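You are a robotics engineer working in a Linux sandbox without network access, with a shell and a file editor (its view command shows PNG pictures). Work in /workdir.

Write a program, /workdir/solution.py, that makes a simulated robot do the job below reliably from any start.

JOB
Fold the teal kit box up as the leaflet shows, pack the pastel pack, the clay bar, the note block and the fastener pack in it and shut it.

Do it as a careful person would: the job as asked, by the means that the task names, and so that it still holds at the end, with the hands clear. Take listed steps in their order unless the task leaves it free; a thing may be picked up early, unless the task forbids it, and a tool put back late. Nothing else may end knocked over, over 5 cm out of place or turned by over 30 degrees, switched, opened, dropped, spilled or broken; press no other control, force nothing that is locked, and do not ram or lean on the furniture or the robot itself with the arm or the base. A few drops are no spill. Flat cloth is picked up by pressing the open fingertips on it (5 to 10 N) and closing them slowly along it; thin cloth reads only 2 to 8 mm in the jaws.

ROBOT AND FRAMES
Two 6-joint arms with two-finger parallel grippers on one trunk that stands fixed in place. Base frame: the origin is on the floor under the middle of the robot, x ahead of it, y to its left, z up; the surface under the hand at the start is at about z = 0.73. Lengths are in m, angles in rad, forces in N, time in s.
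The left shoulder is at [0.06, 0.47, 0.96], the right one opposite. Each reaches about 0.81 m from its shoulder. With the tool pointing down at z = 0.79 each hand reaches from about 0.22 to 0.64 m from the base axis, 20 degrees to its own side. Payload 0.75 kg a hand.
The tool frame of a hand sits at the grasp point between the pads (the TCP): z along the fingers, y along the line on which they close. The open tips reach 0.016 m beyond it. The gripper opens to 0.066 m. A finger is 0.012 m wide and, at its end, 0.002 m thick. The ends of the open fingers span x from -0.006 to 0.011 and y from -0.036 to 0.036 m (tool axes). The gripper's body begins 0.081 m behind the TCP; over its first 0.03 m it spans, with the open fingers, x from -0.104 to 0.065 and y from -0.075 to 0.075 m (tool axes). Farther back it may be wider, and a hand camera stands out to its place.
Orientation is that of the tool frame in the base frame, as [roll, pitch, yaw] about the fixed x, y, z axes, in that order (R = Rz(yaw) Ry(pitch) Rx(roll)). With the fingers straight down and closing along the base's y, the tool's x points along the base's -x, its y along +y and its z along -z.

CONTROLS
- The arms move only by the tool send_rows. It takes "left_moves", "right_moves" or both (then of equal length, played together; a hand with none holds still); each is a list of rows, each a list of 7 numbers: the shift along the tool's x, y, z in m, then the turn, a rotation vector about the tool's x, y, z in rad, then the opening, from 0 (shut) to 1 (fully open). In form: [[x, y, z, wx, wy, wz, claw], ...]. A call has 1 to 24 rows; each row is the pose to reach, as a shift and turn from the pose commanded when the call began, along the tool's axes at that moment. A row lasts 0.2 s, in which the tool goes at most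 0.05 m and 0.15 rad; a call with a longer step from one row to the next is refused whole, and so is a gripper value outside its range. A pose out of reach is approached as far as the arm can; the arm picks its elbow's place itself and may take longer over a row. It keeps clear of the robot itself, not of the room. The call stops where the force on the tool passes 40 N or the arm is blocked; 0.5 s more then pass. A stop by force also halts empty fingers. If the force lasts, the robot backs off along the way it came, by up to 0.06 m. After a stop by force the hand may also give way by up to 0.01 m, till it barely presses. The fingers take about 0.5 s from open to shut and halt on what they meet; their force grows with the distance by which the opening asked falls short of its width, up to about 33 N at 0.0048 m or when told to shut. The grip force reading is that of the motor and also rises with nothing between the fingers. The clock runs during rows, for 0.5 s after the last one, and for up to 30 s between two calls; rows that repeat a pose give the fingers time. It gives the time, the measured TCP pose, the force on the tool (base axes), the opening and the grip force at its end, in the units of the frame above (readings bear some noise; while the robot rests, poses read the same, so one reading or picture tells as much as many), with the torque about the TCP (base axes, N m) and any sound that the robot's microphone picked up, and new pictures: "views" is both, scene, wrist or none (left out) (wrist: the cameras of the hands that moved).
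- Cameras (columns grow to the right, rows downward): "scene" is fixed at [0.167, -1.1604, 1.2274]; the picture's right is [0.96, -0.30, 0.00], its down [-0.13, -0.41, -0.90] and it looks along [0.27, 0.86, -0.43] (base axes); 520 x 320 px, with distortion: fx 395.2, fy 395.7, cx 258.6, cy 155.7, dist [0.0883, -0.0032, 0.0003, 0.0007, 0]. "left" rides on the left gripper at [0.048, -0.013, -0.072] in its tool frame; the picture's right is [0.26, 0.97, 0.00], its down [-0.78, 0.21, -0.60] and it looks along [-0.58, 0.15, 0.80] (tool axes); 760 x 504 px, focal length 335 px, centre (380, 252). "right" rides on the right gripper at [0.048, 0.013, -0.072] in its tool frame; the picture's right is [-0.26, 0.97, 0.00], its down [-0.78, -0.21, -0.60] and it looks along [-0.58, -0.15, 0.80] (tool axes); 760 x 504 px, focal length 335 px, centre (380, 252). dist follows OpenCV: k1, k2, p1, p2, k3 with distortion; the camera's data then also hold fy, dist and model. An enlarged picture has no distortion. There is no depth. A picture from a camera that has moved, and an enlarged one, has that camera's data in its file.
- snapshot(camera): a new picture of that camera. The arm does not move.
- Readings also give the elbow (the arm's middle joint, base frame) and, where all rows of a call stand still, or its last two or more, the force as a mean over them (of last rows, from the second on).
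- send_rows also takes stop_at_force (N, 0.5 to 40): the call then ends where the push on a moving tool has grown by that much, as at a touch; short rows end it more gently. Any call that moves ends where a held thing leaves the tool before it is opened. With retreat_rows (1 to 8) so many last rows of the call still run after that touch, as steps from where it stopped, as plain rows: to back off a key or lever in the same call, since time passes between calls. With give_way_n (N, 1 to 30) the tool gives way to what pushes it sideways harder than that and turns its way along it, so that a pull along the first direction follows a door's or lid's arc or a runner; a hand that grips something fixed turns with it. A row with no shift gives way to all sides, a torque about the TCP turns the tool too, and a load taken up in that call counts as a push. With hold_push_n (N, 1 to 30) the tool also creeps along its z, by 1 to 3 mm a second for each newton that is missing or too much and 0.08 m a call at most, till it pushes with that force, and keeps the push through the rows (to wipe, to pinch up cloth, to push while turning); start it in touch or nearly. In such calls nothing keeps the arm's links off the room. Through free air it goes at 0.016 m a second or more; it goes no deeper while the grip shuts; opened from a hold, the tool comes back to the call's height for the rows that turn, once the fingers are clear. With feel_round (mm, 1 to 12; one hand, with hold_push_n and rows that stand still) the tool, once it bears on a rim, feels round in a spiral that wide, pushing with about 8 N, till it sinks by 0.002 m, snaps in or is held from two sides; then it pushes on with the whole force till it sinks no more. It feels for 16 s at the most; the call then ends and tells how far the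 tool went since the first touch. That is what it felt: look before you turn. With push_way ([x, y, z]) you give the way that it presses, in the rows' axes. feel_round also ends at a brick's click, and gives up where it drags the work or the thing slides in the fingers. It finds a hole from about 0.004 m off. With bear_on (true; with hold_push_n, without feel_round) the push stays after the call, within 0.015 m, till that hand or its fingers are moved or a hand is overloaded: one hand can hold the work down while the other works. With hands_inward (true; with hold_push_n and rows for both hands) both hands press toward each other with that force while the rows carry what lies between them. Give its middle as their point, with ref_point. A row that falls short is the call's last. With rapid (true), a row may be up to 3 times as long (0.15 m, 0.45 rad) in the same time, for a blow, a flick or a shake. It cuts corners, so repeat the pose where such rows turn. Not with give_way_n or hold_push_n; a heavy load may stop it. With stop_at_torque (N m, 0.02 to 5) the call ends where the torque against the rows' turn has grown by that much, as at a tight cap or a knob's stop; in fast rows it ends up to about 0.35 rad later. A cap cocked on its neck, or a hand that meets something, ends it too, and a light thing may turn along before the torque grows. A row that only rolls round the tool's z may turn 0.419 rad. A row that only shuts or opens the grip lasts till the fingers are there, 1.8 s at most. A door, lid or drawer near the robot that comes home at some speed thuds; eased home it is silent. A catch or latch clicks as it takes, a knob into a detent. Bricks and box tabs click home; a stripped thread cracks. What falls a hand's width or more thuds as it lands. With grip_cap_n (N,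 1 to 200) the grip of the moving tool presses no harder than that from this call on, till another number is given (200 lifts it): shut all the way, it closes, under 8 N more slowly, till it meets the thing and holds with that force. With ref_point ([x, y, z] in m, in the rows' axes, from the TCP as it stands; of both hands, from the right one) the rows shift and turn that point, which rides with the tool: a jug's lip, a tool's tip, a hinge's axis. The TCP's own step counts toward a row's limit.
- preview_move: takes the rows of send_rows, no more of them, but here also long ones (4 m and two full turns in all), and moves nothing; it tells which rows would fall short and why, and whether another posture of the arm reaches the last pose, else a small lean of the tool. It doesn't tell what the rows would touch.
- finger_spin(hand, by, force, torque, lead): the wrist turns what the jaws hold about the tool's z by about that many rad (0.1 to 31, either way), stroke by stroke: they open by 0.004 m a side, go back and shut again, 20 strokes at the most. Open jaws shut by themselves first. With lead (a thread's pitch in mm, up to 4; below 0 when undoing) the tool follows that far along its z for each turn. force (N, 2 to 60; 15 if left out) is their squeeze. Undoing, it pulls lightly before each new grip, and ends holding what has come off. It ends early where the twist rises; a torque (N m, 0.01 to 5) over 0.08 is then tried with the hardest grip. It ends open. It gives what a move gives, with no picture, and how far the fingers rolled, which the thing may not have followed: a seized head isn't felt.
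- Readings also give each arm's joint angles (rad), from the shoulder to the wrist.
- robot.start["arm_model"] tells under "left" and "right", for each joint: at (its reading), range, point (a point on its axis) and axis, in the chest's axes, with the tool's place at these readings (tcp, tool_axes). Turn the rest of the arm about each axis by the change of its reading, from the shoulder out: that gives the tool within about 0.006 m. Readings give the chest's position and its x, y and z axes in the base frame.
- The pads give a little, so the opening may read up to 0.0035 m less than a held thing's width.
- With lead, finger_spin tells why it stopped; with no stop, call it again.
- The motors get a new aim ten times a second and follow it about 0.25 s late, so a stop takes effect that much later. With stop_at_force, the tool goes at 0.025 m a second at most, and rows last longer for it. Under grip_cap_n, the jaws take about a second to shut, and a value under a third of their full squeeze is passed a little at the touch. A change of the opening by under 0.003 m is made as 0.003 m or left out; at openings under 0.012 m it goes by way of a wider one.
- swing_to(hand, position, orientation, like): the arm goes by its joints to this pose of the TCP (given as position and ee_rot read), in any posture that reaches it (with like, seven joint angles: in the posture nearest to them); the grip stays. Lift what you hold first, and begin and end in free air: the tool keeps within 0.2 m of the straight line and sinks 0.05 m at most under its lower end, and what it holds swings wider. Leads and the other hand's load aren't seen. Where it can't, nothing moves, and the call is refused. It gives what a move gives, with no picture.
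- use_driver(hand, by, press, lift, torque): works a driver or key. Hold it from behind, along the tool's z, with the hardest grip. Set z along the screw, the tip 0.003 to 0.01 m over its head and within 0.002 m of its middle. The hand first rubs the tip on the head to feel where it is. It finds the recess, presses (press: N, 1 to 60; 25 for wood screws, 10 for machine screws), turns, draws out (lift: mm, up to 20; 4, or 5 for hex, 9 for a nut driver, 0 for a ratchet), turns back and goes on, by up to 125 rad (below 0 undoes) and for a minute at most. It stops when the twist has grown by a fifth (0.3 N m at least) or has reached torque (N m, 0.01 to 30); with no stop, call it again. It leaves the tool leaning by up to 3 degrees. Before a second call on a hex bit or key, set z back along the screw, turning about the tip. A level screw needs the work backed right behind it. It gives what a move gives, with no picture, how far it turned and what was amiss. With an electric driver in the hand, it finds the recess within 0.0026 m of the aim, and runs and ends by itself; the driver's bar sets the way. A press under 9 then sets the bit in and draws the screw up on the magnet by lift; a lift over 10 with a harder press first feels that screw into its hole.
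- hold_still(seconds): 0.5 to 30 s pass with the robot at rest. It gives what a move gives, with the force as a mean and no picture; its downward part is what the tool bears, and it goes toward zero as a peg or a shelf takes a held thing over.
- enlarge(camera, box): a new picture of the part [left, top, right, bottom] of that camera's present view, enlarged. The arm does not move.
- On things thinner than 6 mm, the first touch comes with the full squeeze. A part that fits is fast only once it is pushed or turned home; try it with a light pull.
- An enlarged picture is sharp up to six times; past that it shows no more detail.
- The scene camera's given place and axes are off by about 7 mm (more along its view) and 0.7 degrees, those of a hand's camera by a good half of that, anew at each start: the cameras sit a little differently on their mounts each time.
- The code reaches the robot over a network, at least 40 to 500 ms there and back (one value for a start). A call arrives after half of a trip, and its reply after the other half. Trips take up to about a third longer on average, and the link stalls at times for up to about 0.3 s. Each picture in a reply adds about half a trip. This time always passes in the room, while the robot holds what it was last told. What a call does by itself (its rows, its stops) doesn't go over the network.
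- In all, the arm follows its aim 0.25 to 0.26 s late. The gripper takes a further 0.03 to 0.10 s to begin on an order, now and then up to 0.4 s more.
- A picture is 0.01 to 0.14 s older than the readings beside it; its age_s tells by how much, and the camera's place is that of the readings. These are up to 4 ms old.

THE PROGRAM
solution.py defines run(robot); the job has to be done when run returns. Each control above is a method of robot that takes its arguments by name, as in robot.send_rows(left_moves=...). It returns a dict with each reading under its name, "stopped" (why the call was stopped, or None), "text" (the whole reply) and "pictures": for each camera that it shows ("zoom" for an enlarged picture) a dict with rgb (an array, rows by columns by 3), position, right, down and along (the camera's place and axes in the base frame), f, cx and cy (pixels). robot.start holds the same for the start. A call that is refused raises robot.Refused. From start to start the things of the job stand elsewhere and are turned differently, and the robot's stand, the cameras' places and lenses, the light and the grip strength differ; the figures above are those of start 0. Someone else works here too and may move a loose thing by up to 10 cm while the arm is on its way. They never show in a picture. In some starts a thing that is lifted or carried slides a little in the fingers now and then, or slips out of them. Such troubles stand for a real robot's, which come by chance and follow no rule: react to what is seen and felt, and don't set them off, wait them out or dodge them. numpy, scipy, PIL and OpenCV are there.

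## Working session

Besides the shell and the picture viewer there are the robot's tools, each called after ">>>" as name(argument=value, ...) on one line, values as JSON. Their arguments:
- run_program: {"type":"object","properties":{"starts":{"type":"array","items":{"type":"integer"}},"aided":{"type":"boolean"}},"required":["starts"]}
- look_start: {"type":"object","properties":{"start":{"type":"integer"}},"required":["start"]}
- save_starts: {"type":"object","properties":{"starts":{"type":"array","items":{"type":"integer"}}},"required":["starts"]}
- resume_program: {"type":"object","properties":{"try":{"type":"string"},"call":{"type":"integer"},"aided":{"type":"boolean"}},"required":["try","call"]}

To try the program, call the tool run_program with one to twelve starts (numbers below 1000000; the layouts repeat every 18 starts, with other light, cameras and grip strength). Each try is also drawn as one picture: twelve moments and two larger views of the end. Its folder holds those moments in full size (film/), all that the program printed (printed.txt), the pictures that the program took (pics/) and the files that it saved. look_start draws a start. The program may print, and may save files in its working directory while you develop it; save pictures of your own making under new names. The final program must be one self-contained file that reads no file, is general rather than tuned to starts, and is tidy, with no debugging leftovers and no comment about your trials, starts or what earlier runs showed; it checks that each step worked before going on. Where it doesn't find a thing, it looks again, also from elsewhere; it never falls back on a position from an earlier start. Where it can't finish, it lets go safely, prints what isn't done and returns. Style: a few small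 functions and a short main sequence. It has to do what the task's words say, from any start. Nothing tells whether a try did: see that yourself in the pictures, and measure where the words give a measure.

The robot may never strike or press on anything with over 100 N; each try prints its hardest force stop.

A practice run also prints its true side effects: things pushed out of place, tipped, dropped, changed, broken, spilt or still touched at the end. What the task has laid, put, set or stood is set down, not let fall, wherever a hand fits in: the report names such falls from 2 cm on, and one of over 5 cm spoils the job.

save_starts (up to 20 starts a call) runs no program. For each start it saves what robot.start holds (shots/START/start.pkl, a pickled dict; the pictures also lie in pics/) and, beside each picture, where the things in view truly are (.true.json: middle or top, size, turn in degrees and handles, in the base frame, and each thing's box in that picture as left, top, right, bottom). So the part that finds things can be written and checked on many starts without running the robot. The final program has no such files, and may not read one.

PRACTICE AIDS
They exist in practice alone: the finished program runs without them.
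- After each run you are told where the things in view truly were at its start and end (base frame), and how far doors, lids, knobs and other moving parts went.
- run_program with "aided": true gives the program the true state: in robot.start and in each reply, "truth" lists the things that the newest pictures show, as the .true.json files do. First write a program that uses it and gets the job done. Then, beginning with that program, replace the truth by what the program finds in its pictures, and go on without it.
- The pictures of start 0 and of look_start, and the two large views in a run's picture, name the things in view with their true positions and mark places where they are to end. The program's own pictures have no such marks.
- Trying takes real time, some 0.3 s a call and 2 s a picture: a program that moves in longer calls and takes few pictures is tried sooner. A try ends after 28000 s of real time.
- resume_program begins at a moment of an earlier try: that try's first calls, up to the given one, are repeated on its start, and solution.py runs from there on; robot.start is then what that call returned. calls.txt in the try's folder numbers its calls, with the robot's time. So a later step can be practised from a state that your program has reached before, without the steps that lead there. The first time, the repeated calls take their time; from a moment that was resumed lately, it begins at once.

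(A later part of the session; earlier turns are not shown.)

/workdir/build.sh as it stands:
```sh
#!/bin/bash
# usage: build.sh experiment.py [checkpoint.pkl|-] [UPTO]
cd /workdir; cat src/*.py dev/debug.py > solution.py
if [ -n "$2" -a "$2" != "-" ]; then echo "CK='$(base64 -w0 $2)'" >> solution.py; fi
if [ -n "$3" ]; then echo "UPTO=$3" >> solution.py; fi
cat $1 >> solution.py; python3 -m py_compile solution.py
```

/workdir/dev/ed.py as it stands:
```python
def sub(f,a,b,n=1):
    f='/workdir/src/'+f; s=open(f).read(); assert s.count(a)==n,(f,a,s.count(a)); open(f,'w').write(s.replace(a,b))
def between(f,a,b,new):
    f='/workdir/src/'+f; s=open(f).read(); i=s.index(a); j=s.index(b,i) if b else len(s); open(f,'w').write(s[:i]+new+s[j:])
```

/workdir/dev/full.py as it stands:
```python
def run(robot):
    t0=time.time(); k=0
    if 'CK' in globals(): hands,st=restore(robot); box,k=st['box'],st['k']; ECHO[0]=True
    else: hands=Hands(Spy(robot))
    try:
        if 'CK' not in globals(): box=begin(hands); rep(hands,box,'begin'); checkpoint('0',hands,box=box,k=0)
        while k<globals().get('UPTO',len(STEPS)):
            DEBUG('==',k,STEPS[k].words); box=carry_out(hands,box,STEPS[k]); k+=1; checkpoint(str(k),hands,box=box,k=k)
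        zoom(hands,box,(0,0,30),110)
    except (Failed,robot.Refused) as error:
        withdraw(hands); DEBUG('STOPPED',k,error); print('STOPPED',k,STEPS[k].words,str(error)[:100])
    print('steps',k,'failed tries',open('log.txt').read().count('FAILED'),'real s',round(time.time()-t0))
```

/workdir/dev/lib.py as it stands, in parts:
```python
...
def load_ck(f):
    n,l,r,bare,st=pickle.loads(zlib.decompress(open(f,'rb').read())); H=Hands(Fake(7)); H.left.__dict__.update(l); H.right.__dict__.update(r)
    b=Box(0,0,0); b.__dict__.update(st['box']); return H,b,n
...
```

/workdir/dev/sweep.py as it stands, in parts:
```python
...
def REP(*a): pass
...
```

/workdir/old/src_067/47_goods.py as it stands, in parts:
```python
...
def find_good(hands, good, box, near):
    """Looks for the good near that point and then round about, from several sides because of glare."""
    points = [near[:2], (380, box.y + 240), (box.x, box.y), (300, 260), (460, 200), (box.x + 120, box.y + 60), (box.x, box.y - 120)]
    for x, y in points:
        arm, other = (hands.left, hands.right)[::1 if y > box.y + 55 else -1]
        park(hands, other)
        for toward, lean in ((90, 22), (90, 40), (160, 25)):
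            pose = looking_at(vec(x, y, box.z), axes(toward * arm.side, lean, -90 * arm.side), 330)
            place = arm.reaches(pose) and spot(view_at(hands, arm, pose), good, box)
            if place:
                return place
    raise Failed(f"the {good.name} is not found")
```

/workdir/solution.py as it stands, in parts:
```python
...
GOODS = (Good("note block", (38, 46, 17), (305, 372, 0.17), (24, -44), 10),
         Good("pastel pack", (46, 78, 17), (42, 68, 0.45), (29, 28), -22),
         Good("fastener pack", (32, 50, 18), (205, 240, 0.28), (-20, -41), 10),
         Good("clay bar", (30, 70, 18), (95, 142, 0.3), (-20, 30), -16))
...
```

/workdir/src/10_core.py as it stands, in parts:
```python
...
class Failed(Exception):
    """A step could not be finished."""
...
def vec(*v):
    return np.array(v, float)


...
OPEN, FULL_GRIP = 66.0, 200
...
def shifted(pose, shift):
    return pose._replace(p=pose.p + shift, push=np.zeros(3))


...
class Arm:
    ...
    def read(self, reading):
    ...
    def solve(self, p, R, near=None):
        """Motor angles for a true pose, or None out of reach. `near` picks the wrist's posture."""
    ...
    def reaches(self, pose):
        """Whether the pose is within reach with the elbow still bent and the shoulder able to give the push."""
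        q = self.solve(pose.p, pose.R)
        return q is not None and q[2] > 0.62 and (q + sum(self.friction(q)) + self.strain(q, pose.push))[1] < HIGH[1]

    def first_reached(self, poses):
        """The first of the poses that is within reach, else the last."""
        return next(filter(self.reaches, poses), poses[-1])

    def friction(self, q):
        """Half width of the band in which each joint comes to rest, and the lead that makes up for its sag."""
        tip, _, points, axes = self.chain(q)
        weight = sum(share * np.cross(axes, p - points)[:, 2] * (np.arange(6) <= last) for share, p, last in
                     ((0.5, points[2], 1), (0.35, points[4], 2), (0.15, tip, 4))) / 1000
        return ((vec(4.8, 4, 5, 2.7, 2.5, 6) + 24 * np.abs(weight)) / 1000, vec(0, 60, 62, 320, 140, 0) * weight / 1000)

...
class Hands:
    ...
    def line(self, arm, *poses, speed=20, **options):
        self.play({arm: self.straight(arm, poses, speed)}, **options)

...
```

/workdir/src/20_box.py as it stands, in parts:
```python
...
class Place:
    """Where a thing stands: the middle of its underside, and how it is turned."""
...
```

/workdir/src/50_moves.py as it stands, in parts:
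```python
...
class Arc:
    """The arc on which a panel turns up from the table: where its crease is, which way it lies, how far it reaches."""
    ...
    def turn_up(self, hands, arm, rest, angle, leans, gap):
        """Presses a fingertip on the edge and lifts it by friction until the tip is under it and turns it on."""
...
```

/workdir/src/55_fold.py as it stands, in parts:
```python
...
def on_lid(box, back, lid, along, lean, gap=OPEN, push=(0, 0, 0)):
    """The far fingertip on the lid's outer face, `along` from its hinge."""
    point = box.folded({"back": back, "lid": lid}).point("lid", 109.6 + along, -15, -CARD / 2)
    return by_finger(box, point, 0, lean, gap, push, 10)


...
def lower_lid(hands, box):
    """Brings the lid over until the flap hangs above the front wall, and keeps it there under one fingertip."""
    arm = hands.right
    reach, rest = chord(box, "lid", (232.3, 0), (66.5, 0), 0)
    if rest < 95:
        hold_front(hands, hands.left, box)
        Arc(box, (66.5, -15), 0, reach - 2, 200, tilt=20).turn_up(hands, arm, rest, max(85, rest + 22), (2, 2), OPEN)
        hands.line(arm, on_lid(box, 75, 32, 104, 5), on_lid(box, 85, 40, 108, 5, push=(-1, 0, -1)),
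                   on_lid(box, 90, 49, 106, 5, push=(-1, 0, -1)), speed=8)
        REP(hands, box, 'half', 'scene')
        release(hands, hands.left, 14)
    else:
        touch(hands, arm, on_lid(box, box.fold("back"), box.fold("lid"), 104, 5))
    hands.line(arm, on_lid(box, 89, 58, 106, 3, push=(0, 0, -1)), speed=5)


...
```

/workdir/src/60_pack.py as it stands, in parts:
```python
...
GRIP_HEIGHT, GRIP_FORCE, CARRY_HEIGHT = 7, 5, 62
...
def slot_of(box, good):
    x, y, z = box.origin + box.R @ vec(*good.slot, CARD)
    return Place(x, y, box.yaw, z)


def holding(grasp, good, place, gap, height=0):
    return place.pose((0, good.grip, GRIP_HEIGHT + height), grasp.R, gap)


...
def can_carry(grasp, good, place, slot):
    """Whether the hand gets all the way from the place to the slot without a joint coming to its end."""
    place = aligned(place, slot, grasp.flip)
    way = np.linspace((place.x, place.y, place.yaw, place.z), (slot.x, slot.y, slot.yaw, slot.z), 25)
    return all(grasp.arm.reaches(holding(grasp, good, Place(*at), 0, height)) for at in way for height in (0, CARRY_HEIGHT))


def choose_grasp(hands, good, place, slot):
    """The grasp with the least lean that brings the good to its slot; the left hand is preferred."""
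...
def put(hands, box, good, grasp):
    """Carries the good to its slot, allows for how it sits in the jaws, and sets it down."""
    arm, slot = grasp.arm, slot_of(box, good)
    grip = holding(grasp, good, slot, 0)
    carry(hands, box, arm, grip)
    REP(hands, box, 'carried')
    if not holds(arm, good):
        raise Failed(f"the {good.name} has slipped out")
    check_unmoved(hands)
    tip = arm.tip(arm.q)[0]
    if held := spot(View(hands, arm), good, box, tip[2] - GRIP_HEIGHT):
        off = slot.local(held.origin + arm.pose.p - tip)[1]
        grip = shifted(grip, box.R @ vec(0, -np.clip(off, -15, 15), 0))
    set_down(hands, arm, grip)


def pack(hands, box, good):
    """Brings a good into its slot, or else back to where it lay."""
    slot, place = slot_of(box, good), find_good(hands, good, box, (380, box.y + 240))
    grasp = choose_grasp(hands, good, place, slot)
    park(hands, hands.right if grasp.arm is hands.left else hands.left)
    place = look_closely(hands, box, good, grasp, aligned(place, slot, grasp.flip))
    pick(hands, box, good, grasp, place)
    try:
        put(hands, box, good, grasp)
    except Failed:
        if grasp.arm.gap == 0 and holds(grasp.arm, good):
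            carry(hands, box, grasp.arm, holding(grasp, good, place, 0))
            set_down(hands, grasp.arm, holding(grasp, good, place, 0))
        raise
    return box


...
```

```bash
cd /workdir && cat dev/lib.py | head -40; cat dev/sweep.py
```

```text
import glob
for _f in sorted(glob.glob('/workdir/src/*.py'))+['/workdir/dev/debug.py']: exec(compile(open(_f).read(),_f,'exec'))
class Fake:
    def __init__(s,start): s.start=pickle.load(open(f'/workdir/shots/{start}/start.pkl','rb'))
def layout(s):
    import json
    t={}
    for c in ('scene','left','right'): t.update({x['name']:x for x in json.load(open(f'/workdir/shots/{s}/pics/000_{c}.true.json'))['things']})
    b=t['teal kit box']; return Box(b['centre'][0]*1000,b['centre'][1]*1000,b['yaw']+90),t
def load_ck(f):
    n,l,r,bare,st=pickle.loads(zlib.decompress(open(f,'rb').read())); H=Hands(Fake(7)); H.left.__dict__.update(l); H.right.__dict__.update(r)
    b=Box(0,0,0); b.__dict__.update(st['box']); return H,b,n
def load_view(H,png):
    import json
    j=json.load(open(png[:-4]+'.json')); arm=H.left if 'left' in png else H.right; v=View.__new__(View); v.arm=arm; v.width=66
    v.rgb=cv2.GaussianBlur(cv2.imread(png)[...,::-1].astype(np.float32),(0,0),.8); v.f=j['f']; v.centre=vec(j['cx'],j['cy'])
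    t,Rm=MOUNTS[arm.side]; Rc=np.array([j['right'],j['down'],j['along']]).T; R=Rotation.from_matrix(Rc@Rm.T).as_matrix(); p=1000*vec(*j['position'])-R@t+R@TIP
    o=arm.offset; arm.offset=o*0; v.q=arm.solve(p,R); arm.offset=o; return v
"""Kinematic dry run of all steps over layouts, with clearances. usage: sweep.py layouts [steps]"""
import sys
exec(open('/workdir/dev/clear.py').read()); OFFLINE=True
def DEBUG(*a): pass
def REP(*a): pass
def check_unmoved(h): pass
def things(s):
    b,t=layout(s); G={g.name:Place(*(1000*vec(*t[g.name]['centre'][:2])),t[g.name]['yaw']+90,739) for g in GOODS}
    p=G['pastel pack']; c=p.origin-p.R@vec(45,45,9); return b,G,Place(c[0],c[1],p.yaw,730)
def solid(pl,sz): return _bx((-sz[0]/2,sz[0]/2),(-sz[1]/2,sz[1]/2),(0,sz[2]))@pl.R.T+pl.origin
ROWS=[]; NOTES=set()
def _play(self,paths,**o):
    n=max(map(len,paths.values()))
    for i in range(n):
        for arm,path in paths.items():
            q,g,p=path[min(i,len(path)-1)]
            if np.abs(q-arm.goal).max()>.5: NOTES.add(f'jump {arm.name} {arm.tip(q)[0].round()}')
            if abs(q[4])<.25 and arm.tip(q)[0][2]<800: NOTES.add(f'singular {arm.name}')
            if q[2]<.5: NOTES.add(f'stretched {arm.name}')
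            arm.goal=arm.q=q; arm.gap=g; arm.push=p; arm.width=max(g,WIDTH[0])
        if i%3==0 or i==n-1: ROWS.append((self.left.pose,self.right.pose,[a.name for a in paths]))
    self.clicks+=1
Hands.play=_play; WIDTH=[8.6]
class R:
    start=pickle.load(open('/workdir/shots/7/start.pkl','rb')); Refused=ZeroDivisionError
    def __getattr__(s,k): return lambda **kw: s.start
class View:
    def __init__(s,h,a): s.arm=a
def fit(views,box,loose): return box,True
def scene_masks(h): return None,np.zeros((9,9))
Hands.realign=lambda s:0
def table_colour(v): return np.ones(3)
_PT={}
def hp(pose):
    g=round(pose.gap/8)*8
    if g not in _PT: _PT[g]=np.vstack([cloud(v,14)[0] for v in hand_solids(Pose(np.zeros(3),np.eye(3),g)).values()])[::2]
    return _PT[g]@pose.R.T+pose.p
def one(s,only):
    global spot,clutter,find_blank,calibrate
    box,G,B=things(s); hands=Hands(R()); edge=solid(B,(170,190,9))[:,1].min(); ey=min(-265,box.y-145,edge+10-340)
    obst={'board':solid(B,(170,190,9)),**{g.name:solid(G[g.name],g.size) for g in GOODS}}
    eq={k:np.unique(ConvexHull(v).equations.round(6),axis=0) for k,v in obst.items()}
    P=cloud(obst['board'],3)[0]
    clutter=lambda h,b:(park(h,h.left),P)[1]; find_blank=lambda h:box; calibrate=lambda h,v,b:(NOTES.add(f'views {len(v)}') if len(v)<13 else 0,b)[1]
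    spot=lambda v,g,b,base=None: None if base else G[g.name]
    print(f'--- layout {s} edge {edge:.0f} easel {ey:.0f}')
    for k,step in [(-1,None)]+list(enumerate(STEPS)):
        ROWS.clear(); NOTES.clear(); WIDTH[0]=8.6
        try:
            if k<0: box=begin(hands)
            else:
                if 'pack' in step.words[:4]: g=step.action.keywords['good']; WIDTH[0]=g.size[0]; eq.pop(g.name); NOTES.add((lambda q:'%s lean %d flip %d'%(q.arm.name,np.degrees(np.arccos(-q.R[2,2])),q.flip))(choose_grasp(hands,g,G[g.name],slot_of(box,g))))
                b=bring(hands,box,step.station)
                if b is not box: NOTES.add(f'at {b.x:.0f},{b.y:.0f}')
                box=b; park(hands,hands.right)
                if k<2:
                    n=('side',(-1,1)[k]); step.action(hands,box); observe(hands,box,{}); park(hands,hands.right); step.action(hands,box.folded({n:20})); box=box.folded({n:88,('front ear',n[1]):-18,('back ear',n[1]):-18})
                else: box=step.action(hands,box)
                observe(hands,box,step.loose); step.is_done(hands,box)
        except Failed as e: NOTES.add('FAIL '+str(e)); break_=1
        if only and k not in only: continue
        m={}; W=[]
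        def note(n,d,p):
            if d<m.get(n,(999,))[0]: m[n]=(d,p.p)
        for l,r,mv in ROWS:
            pts={'left':hp(l),'right':hp(r)}
            for a,p in (('left',l),('right',r)):
                if a not in mv: continue
                Q=pts[a]
                note(a[0]+'.plat',np.maximum(Q[:,0]-180,Q[:,2]-833).min()-12,p)
                note(a[0]+'.easel',np.max([Q[:,1]-ey,(390+.35*(Q[:,2]-730)-Q[:,0])*.94,Q[:,2]-1000],0).min()-8,p)
                if Q[:,2].min()<790:
                    for n,e in eq.items(): note(a[0]+'.'+n.split()[0],(Q@e[:,:3].T+e[:,3]).max(1).min()-4,p)
            if np.linalg.norm(l.p-r.p)<330: d=cKDTree(pts['left']).query(pts['right'])[0].min()-22; note('hands',d,r if 'right' in mv else l); W.append((d,l,r))
        o=' '.join(f'{n}={d:.0f}@{p.round().astype(int).tolist()}'.replace(' ','') for n,(d,p) in m.items() if d<0)
        if 'hands' in o: w=min(W,key=lambda w:w[0]); o+=' '+gaps(w[2],None,w[1],8).split(' ')[0]
        if o or NOTES: print(k,step.words if step else 'begin',':',o,*sorted(NOTES)[:4])
if __name__=='__main__':
    for s in eval(sys.argv[1]): one(s,eval(sys.argv[2]) if len(sys.argv)>2 else None)
```

```bash
cd /workdir && cat > /tmp/t1.py <<'E'
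exec(open('/workdir/dev/lib.py').read()); OFFLINE=True
H,box,n=load_ck('runs/067_start8/ck_15.pkl'); g=GOODS[0]; place=Place(432.2,106.2,5.9,740.4); slot=slot_of(box,g)
gr=choose_grasp(H,g,place,slot); print(gr.arm.name,np.degrees(np.arccos(-gr.R[2,2])),gr.flip)
np.set_printoptions(precision=3)
for dv in (0,-3,-6,-10,-15):
  for h in (0,-1):
    p=shifted(holding(gr,g,slot,0,h),box.R@vec(0,dv,0)); q=gr.arm.solve(p.p,p.R); print(dv,p.p,q, None if q is None else sum(gr.arm.friction(q))[1])
E
python3 /tmp/t1.py
```

```text
left 27.999999999999996 0
0 [ 357.556 -138.762  741.43 ] [-1.016  1.193  0.661 -0.387  0.902 -2.366] -0.012489508407669457
0 [ 357.556 -138.762  740.43 ] [-1.016  1.195  0.661 -0.388  0.9   -2.366] -0.012491568838938842
-3 [ 357.388 -141.758  741.43 ] None None
-3 [ 357.388 -141.758  740.43 ] None None
-6 [ 357.22  -144.753  741.43 ] None None
-6 [ 357.22  -144.753  740.43 ] None None
-10 [ 356.997 -148.747  741.43 ] None None
-10 [ 356.997 -148.747  740.43 ] None None
-15 [ 356.717 -153.739  741.43 ] None None
-15 [ 356.717 -153.739  740.43 ] None None
```

```bash
cd /workdir && python3 - <<'E'
exec(open('dev/ed.py').read())
sub('60_pack.py','''    return all(grasp.arm.reaches(holding(grasp, good, Place(*at), 0, height)) for at in way for height in (0, CARRY_HEIGHT))''',
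'''    way = np.vstack([way, way[[0, -1]] - (0, 8 * grasp.arm.side, 0, 0)])
    return all(grasp.arm.reaches(holding(grasp, good, Place(*at), 0, height)) for at in way for height in (0, CARRY_HEIGHT))''')
sub('60_pack.py','''"""Whether the hand gets all the way from the place to the slot without a joint coming to its end."""''','''"""Whether the hand gets all the way from the place to the slot, and a little beyond both."""''')
sub('60_pack.py','''        grip = shifted(grip, box.R @ vec(0, -np.clip(off, -15, 15), 0))''','''        grip = arm.first_reached([shifted(grip, box.R @ vec(0, -f * np.clip(off, -15, 15), 0)) for f in (1, 0.75, 0.5, 0)])''')
sub('60_pack.py','find_good(hands, good, box, (380, box.y + 240))','find_good(hands, good, box, (380, box.y + 200))')
sub('47_goods.py','''    points = [near[:2], (380, box.y + 240), (box.x, box.y), (300, 260), (460, 200), (box.x + 120, box.y + 60), (box.x, box.y - 120)]
    for x, y in points:''','''    for x, y in (near[:2], (380, box.y + 270), (380, box.y + 140), (box.x, box.y), (300, 260), (460, 200),
                 (box.x + 120, box.y + 60), (box.x, box.y - 120)):''')
sub('55_fold.py','''        Arc(box, (66.5, -15), 0, reach - 2, 200, tilt=20).turn_up(hands, arm, rest, max(85, rest + 22), (2, 2), OPEN)
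        hands.line(arm, on_lid(box, 75, 32, 104, 5), on_lid(box, 85, 40, 108, 5, push=(-1, 0, -1)),
                   on_lid(box, 90, 49, 106, 5, push=(-1, 0, -1)), speed=8)
        REP(hands, box, 'half', 'scene')
''','''        Arc(box, (66.5, -15), 0, reach - 2, 200, tilt=20).turn_up(hands, arm, rest, max(85, rest + 22), (2, 2), OPEN)
        way = [on_lid(box, 75, 32, 104, 5), on_lid(box, 85, 40, 108, 5, push=(-1, 0, -1)),
               on_lid(box, 90, 49, 106, 5, push=(-1, 0, -1))]
        hands.line(arm, *way, speed=8)
        REP(hands, box, 'half', 'scene')
        if arm.miss > 6:
            hands.line(arm, *way[1::-1], on_lid(box, 45, 20, 104, 5), speed=8)
            raise Failed("a wing does not go in between the sides")
''')
E
python3 dev/sweep.py "range(18)" "[14,15,16,17]" 2>&1 | cut -c1-150 | head -100
```

```text
--- layout 0 edge -16 easel -346
14 pack the note block :  right lean 11 flip 0
15 pack the pastel pack :  left lean 19 flip 0
16 pack the fastener pack :  left lean 21 flip 0
17 pack the clay bar :  left lean 15 flip 0
--- layout 1 edge -56 easel -402
14 pack the note block :  right lean 11 flip 0
15 pack the pastel pack :  left lean 32 flip 0
16 pack the fastener pack :  right lean 11 flip 0
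17 pack the clay bar :  left lean 21 flip 0
--- layout 2 edge 34 easel -296
14 pack the note block :  left lean 27 flip 0
15 pack the pastel pack :  left lean 18 flip 0
16 pack the fastener pack :  left lean 19 flip 0
17 pack the clay bar :  left lean 15 flip 0
--- layout 3 edge 47 easel -283
14 pack the note block :  left lean 27 flip 0
15 pack the pastel pack :  left lean 18 flip 0
16 pack the fastener pack :  left lean 19 flip 0
17 pack the clay bar :  left lean 15 flip 0
--- layout 4 edge 33 easel -297
14 pack the note block :  left lean 27 flip 0
15 pack the pastel pack :  left lean 18 flip 0
16 pack the fastener pack :  left lean 19 flip 0
17 pack the clay bar :  left lean 15 flip 0
--- layout 5 edge 12 easel -351
14 pack the note block :  left lean 27 flip 0
15 pack the pastel pack :  left lean 18 flip 0
16 pack the fastener pack :  left lean 19 flip 0
17 pack the clay bar :  left lean 15 flip 0
--- layout 6 edge 27 easel -303
14 pack the note block :  left lean 27 flip 0
15 pack the pastel pack :  left lean 18 flip 0
16 pack the fastener pack :  left lean 19 flip 0
17 pack the clay bar :  left lean 15 flip 0
--- layout 7 edge 45 easel -298
14 pack the note block :  left lean 27 flip 0
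15 pack the pastel pack :  left lean 18 flip 0
16 pack the fastener pack :  left lean 19 flip 0
17 pack the clay bar :  left lean 15 flip 0
--- layout 8 edge 53 easel -285
14 pack the note block :  left lean 27 flip 0
15 pack the pastel pack :  left lean 18 flip 0
16 pack the fastener pack :  left lean 19 flip 0
17 pack the clay bar :  left lean 15 flip 0
--- layout 9 edge -17 easel -347
14 pack the note block :  right lean 11 flip 0
15 pack the pastel pack :  left lean 19 flip 0
16 pack the fastener pack :  left lean 24 flip 0
17 pack the clay bar :  left lean 15 flip 0
--- layout 10 edge -12 easel -342
14 pack the note block :  right lean 11 flip 0
15 pack the pastel pack :  left lean 18 flip 0
16 pack the fastener pack :  left lean 21 flip 0
17 pack the clay bar :  left lean 15 flip 0
--- layout 11 edge 47 easel -288
14 pack the note block :  left lean 27 flip 0
15 pack the pastel pack :  left lean 18 flip 0
16 pack the fastener pack :  left lean 19 flip 0
17 pack the clay bar :  left lean 15 flip 0
--- layout 12 edge -8 easel -338
14 pack the note block :  right lean 14 flip 0
15 pack the pastel pack :  left lean 18 flip 0
16 pack the fastener pack :  left lean 19 flip 0
17 pack the clay bar :  left lean 15 flip 0
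--- layout 13 edge -5 easel -335
14 pack the note block :  right lean 14 flip 0
15 pack the pastel pack :  left lean 18 flip 0
16 pack the fastener pack :  left lean 19 flip 0
17 pack the clay bar :  left lean 15 flip 0
--- layout 14 edge 12 easel -318
14 pack the note block :  left lean 27 flip 0
15 pack the pastel pack :  left lean 18 flip 0
16 pack the fastener pack :  left lean 19 flip 0
17 pack the clay bar :  left lean 15 flip 0
--- layout 15 edge 1 easel -346
14 pack the note block :  right lean 11 flip 0
15 pack the pastel pack :  left lean 18 flip 0
16 pack the fastener pack :  left lean 19 flip 0
17 pack the clay bar :  left lean 15 flip 0
--- layout 16 edge -1 easel -331
14 pack the note block :  left lean 27 flip 0
15 pack the pastel pack :  left lean 18 flip 0
16 pack the fastener pack :  left lean 19 flip 0
17 pack the clay bar :  left lean 15 flip 0
--- layout 17 edge 34 easel -296
14 pack the note block :  left lean 27 flip 0
15 pack the pastel pack :  left lean 18 flip 0
16 pack the fastener pack :  left lean 19 flip 0
17 pack the clay bar :  left lean 15 flip 0
```

```bash
cd /workdir && ./build.sh dev/full.py && rm -rf old/src_076 && cp -r src old/src_076
```

```text
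(no output)
```

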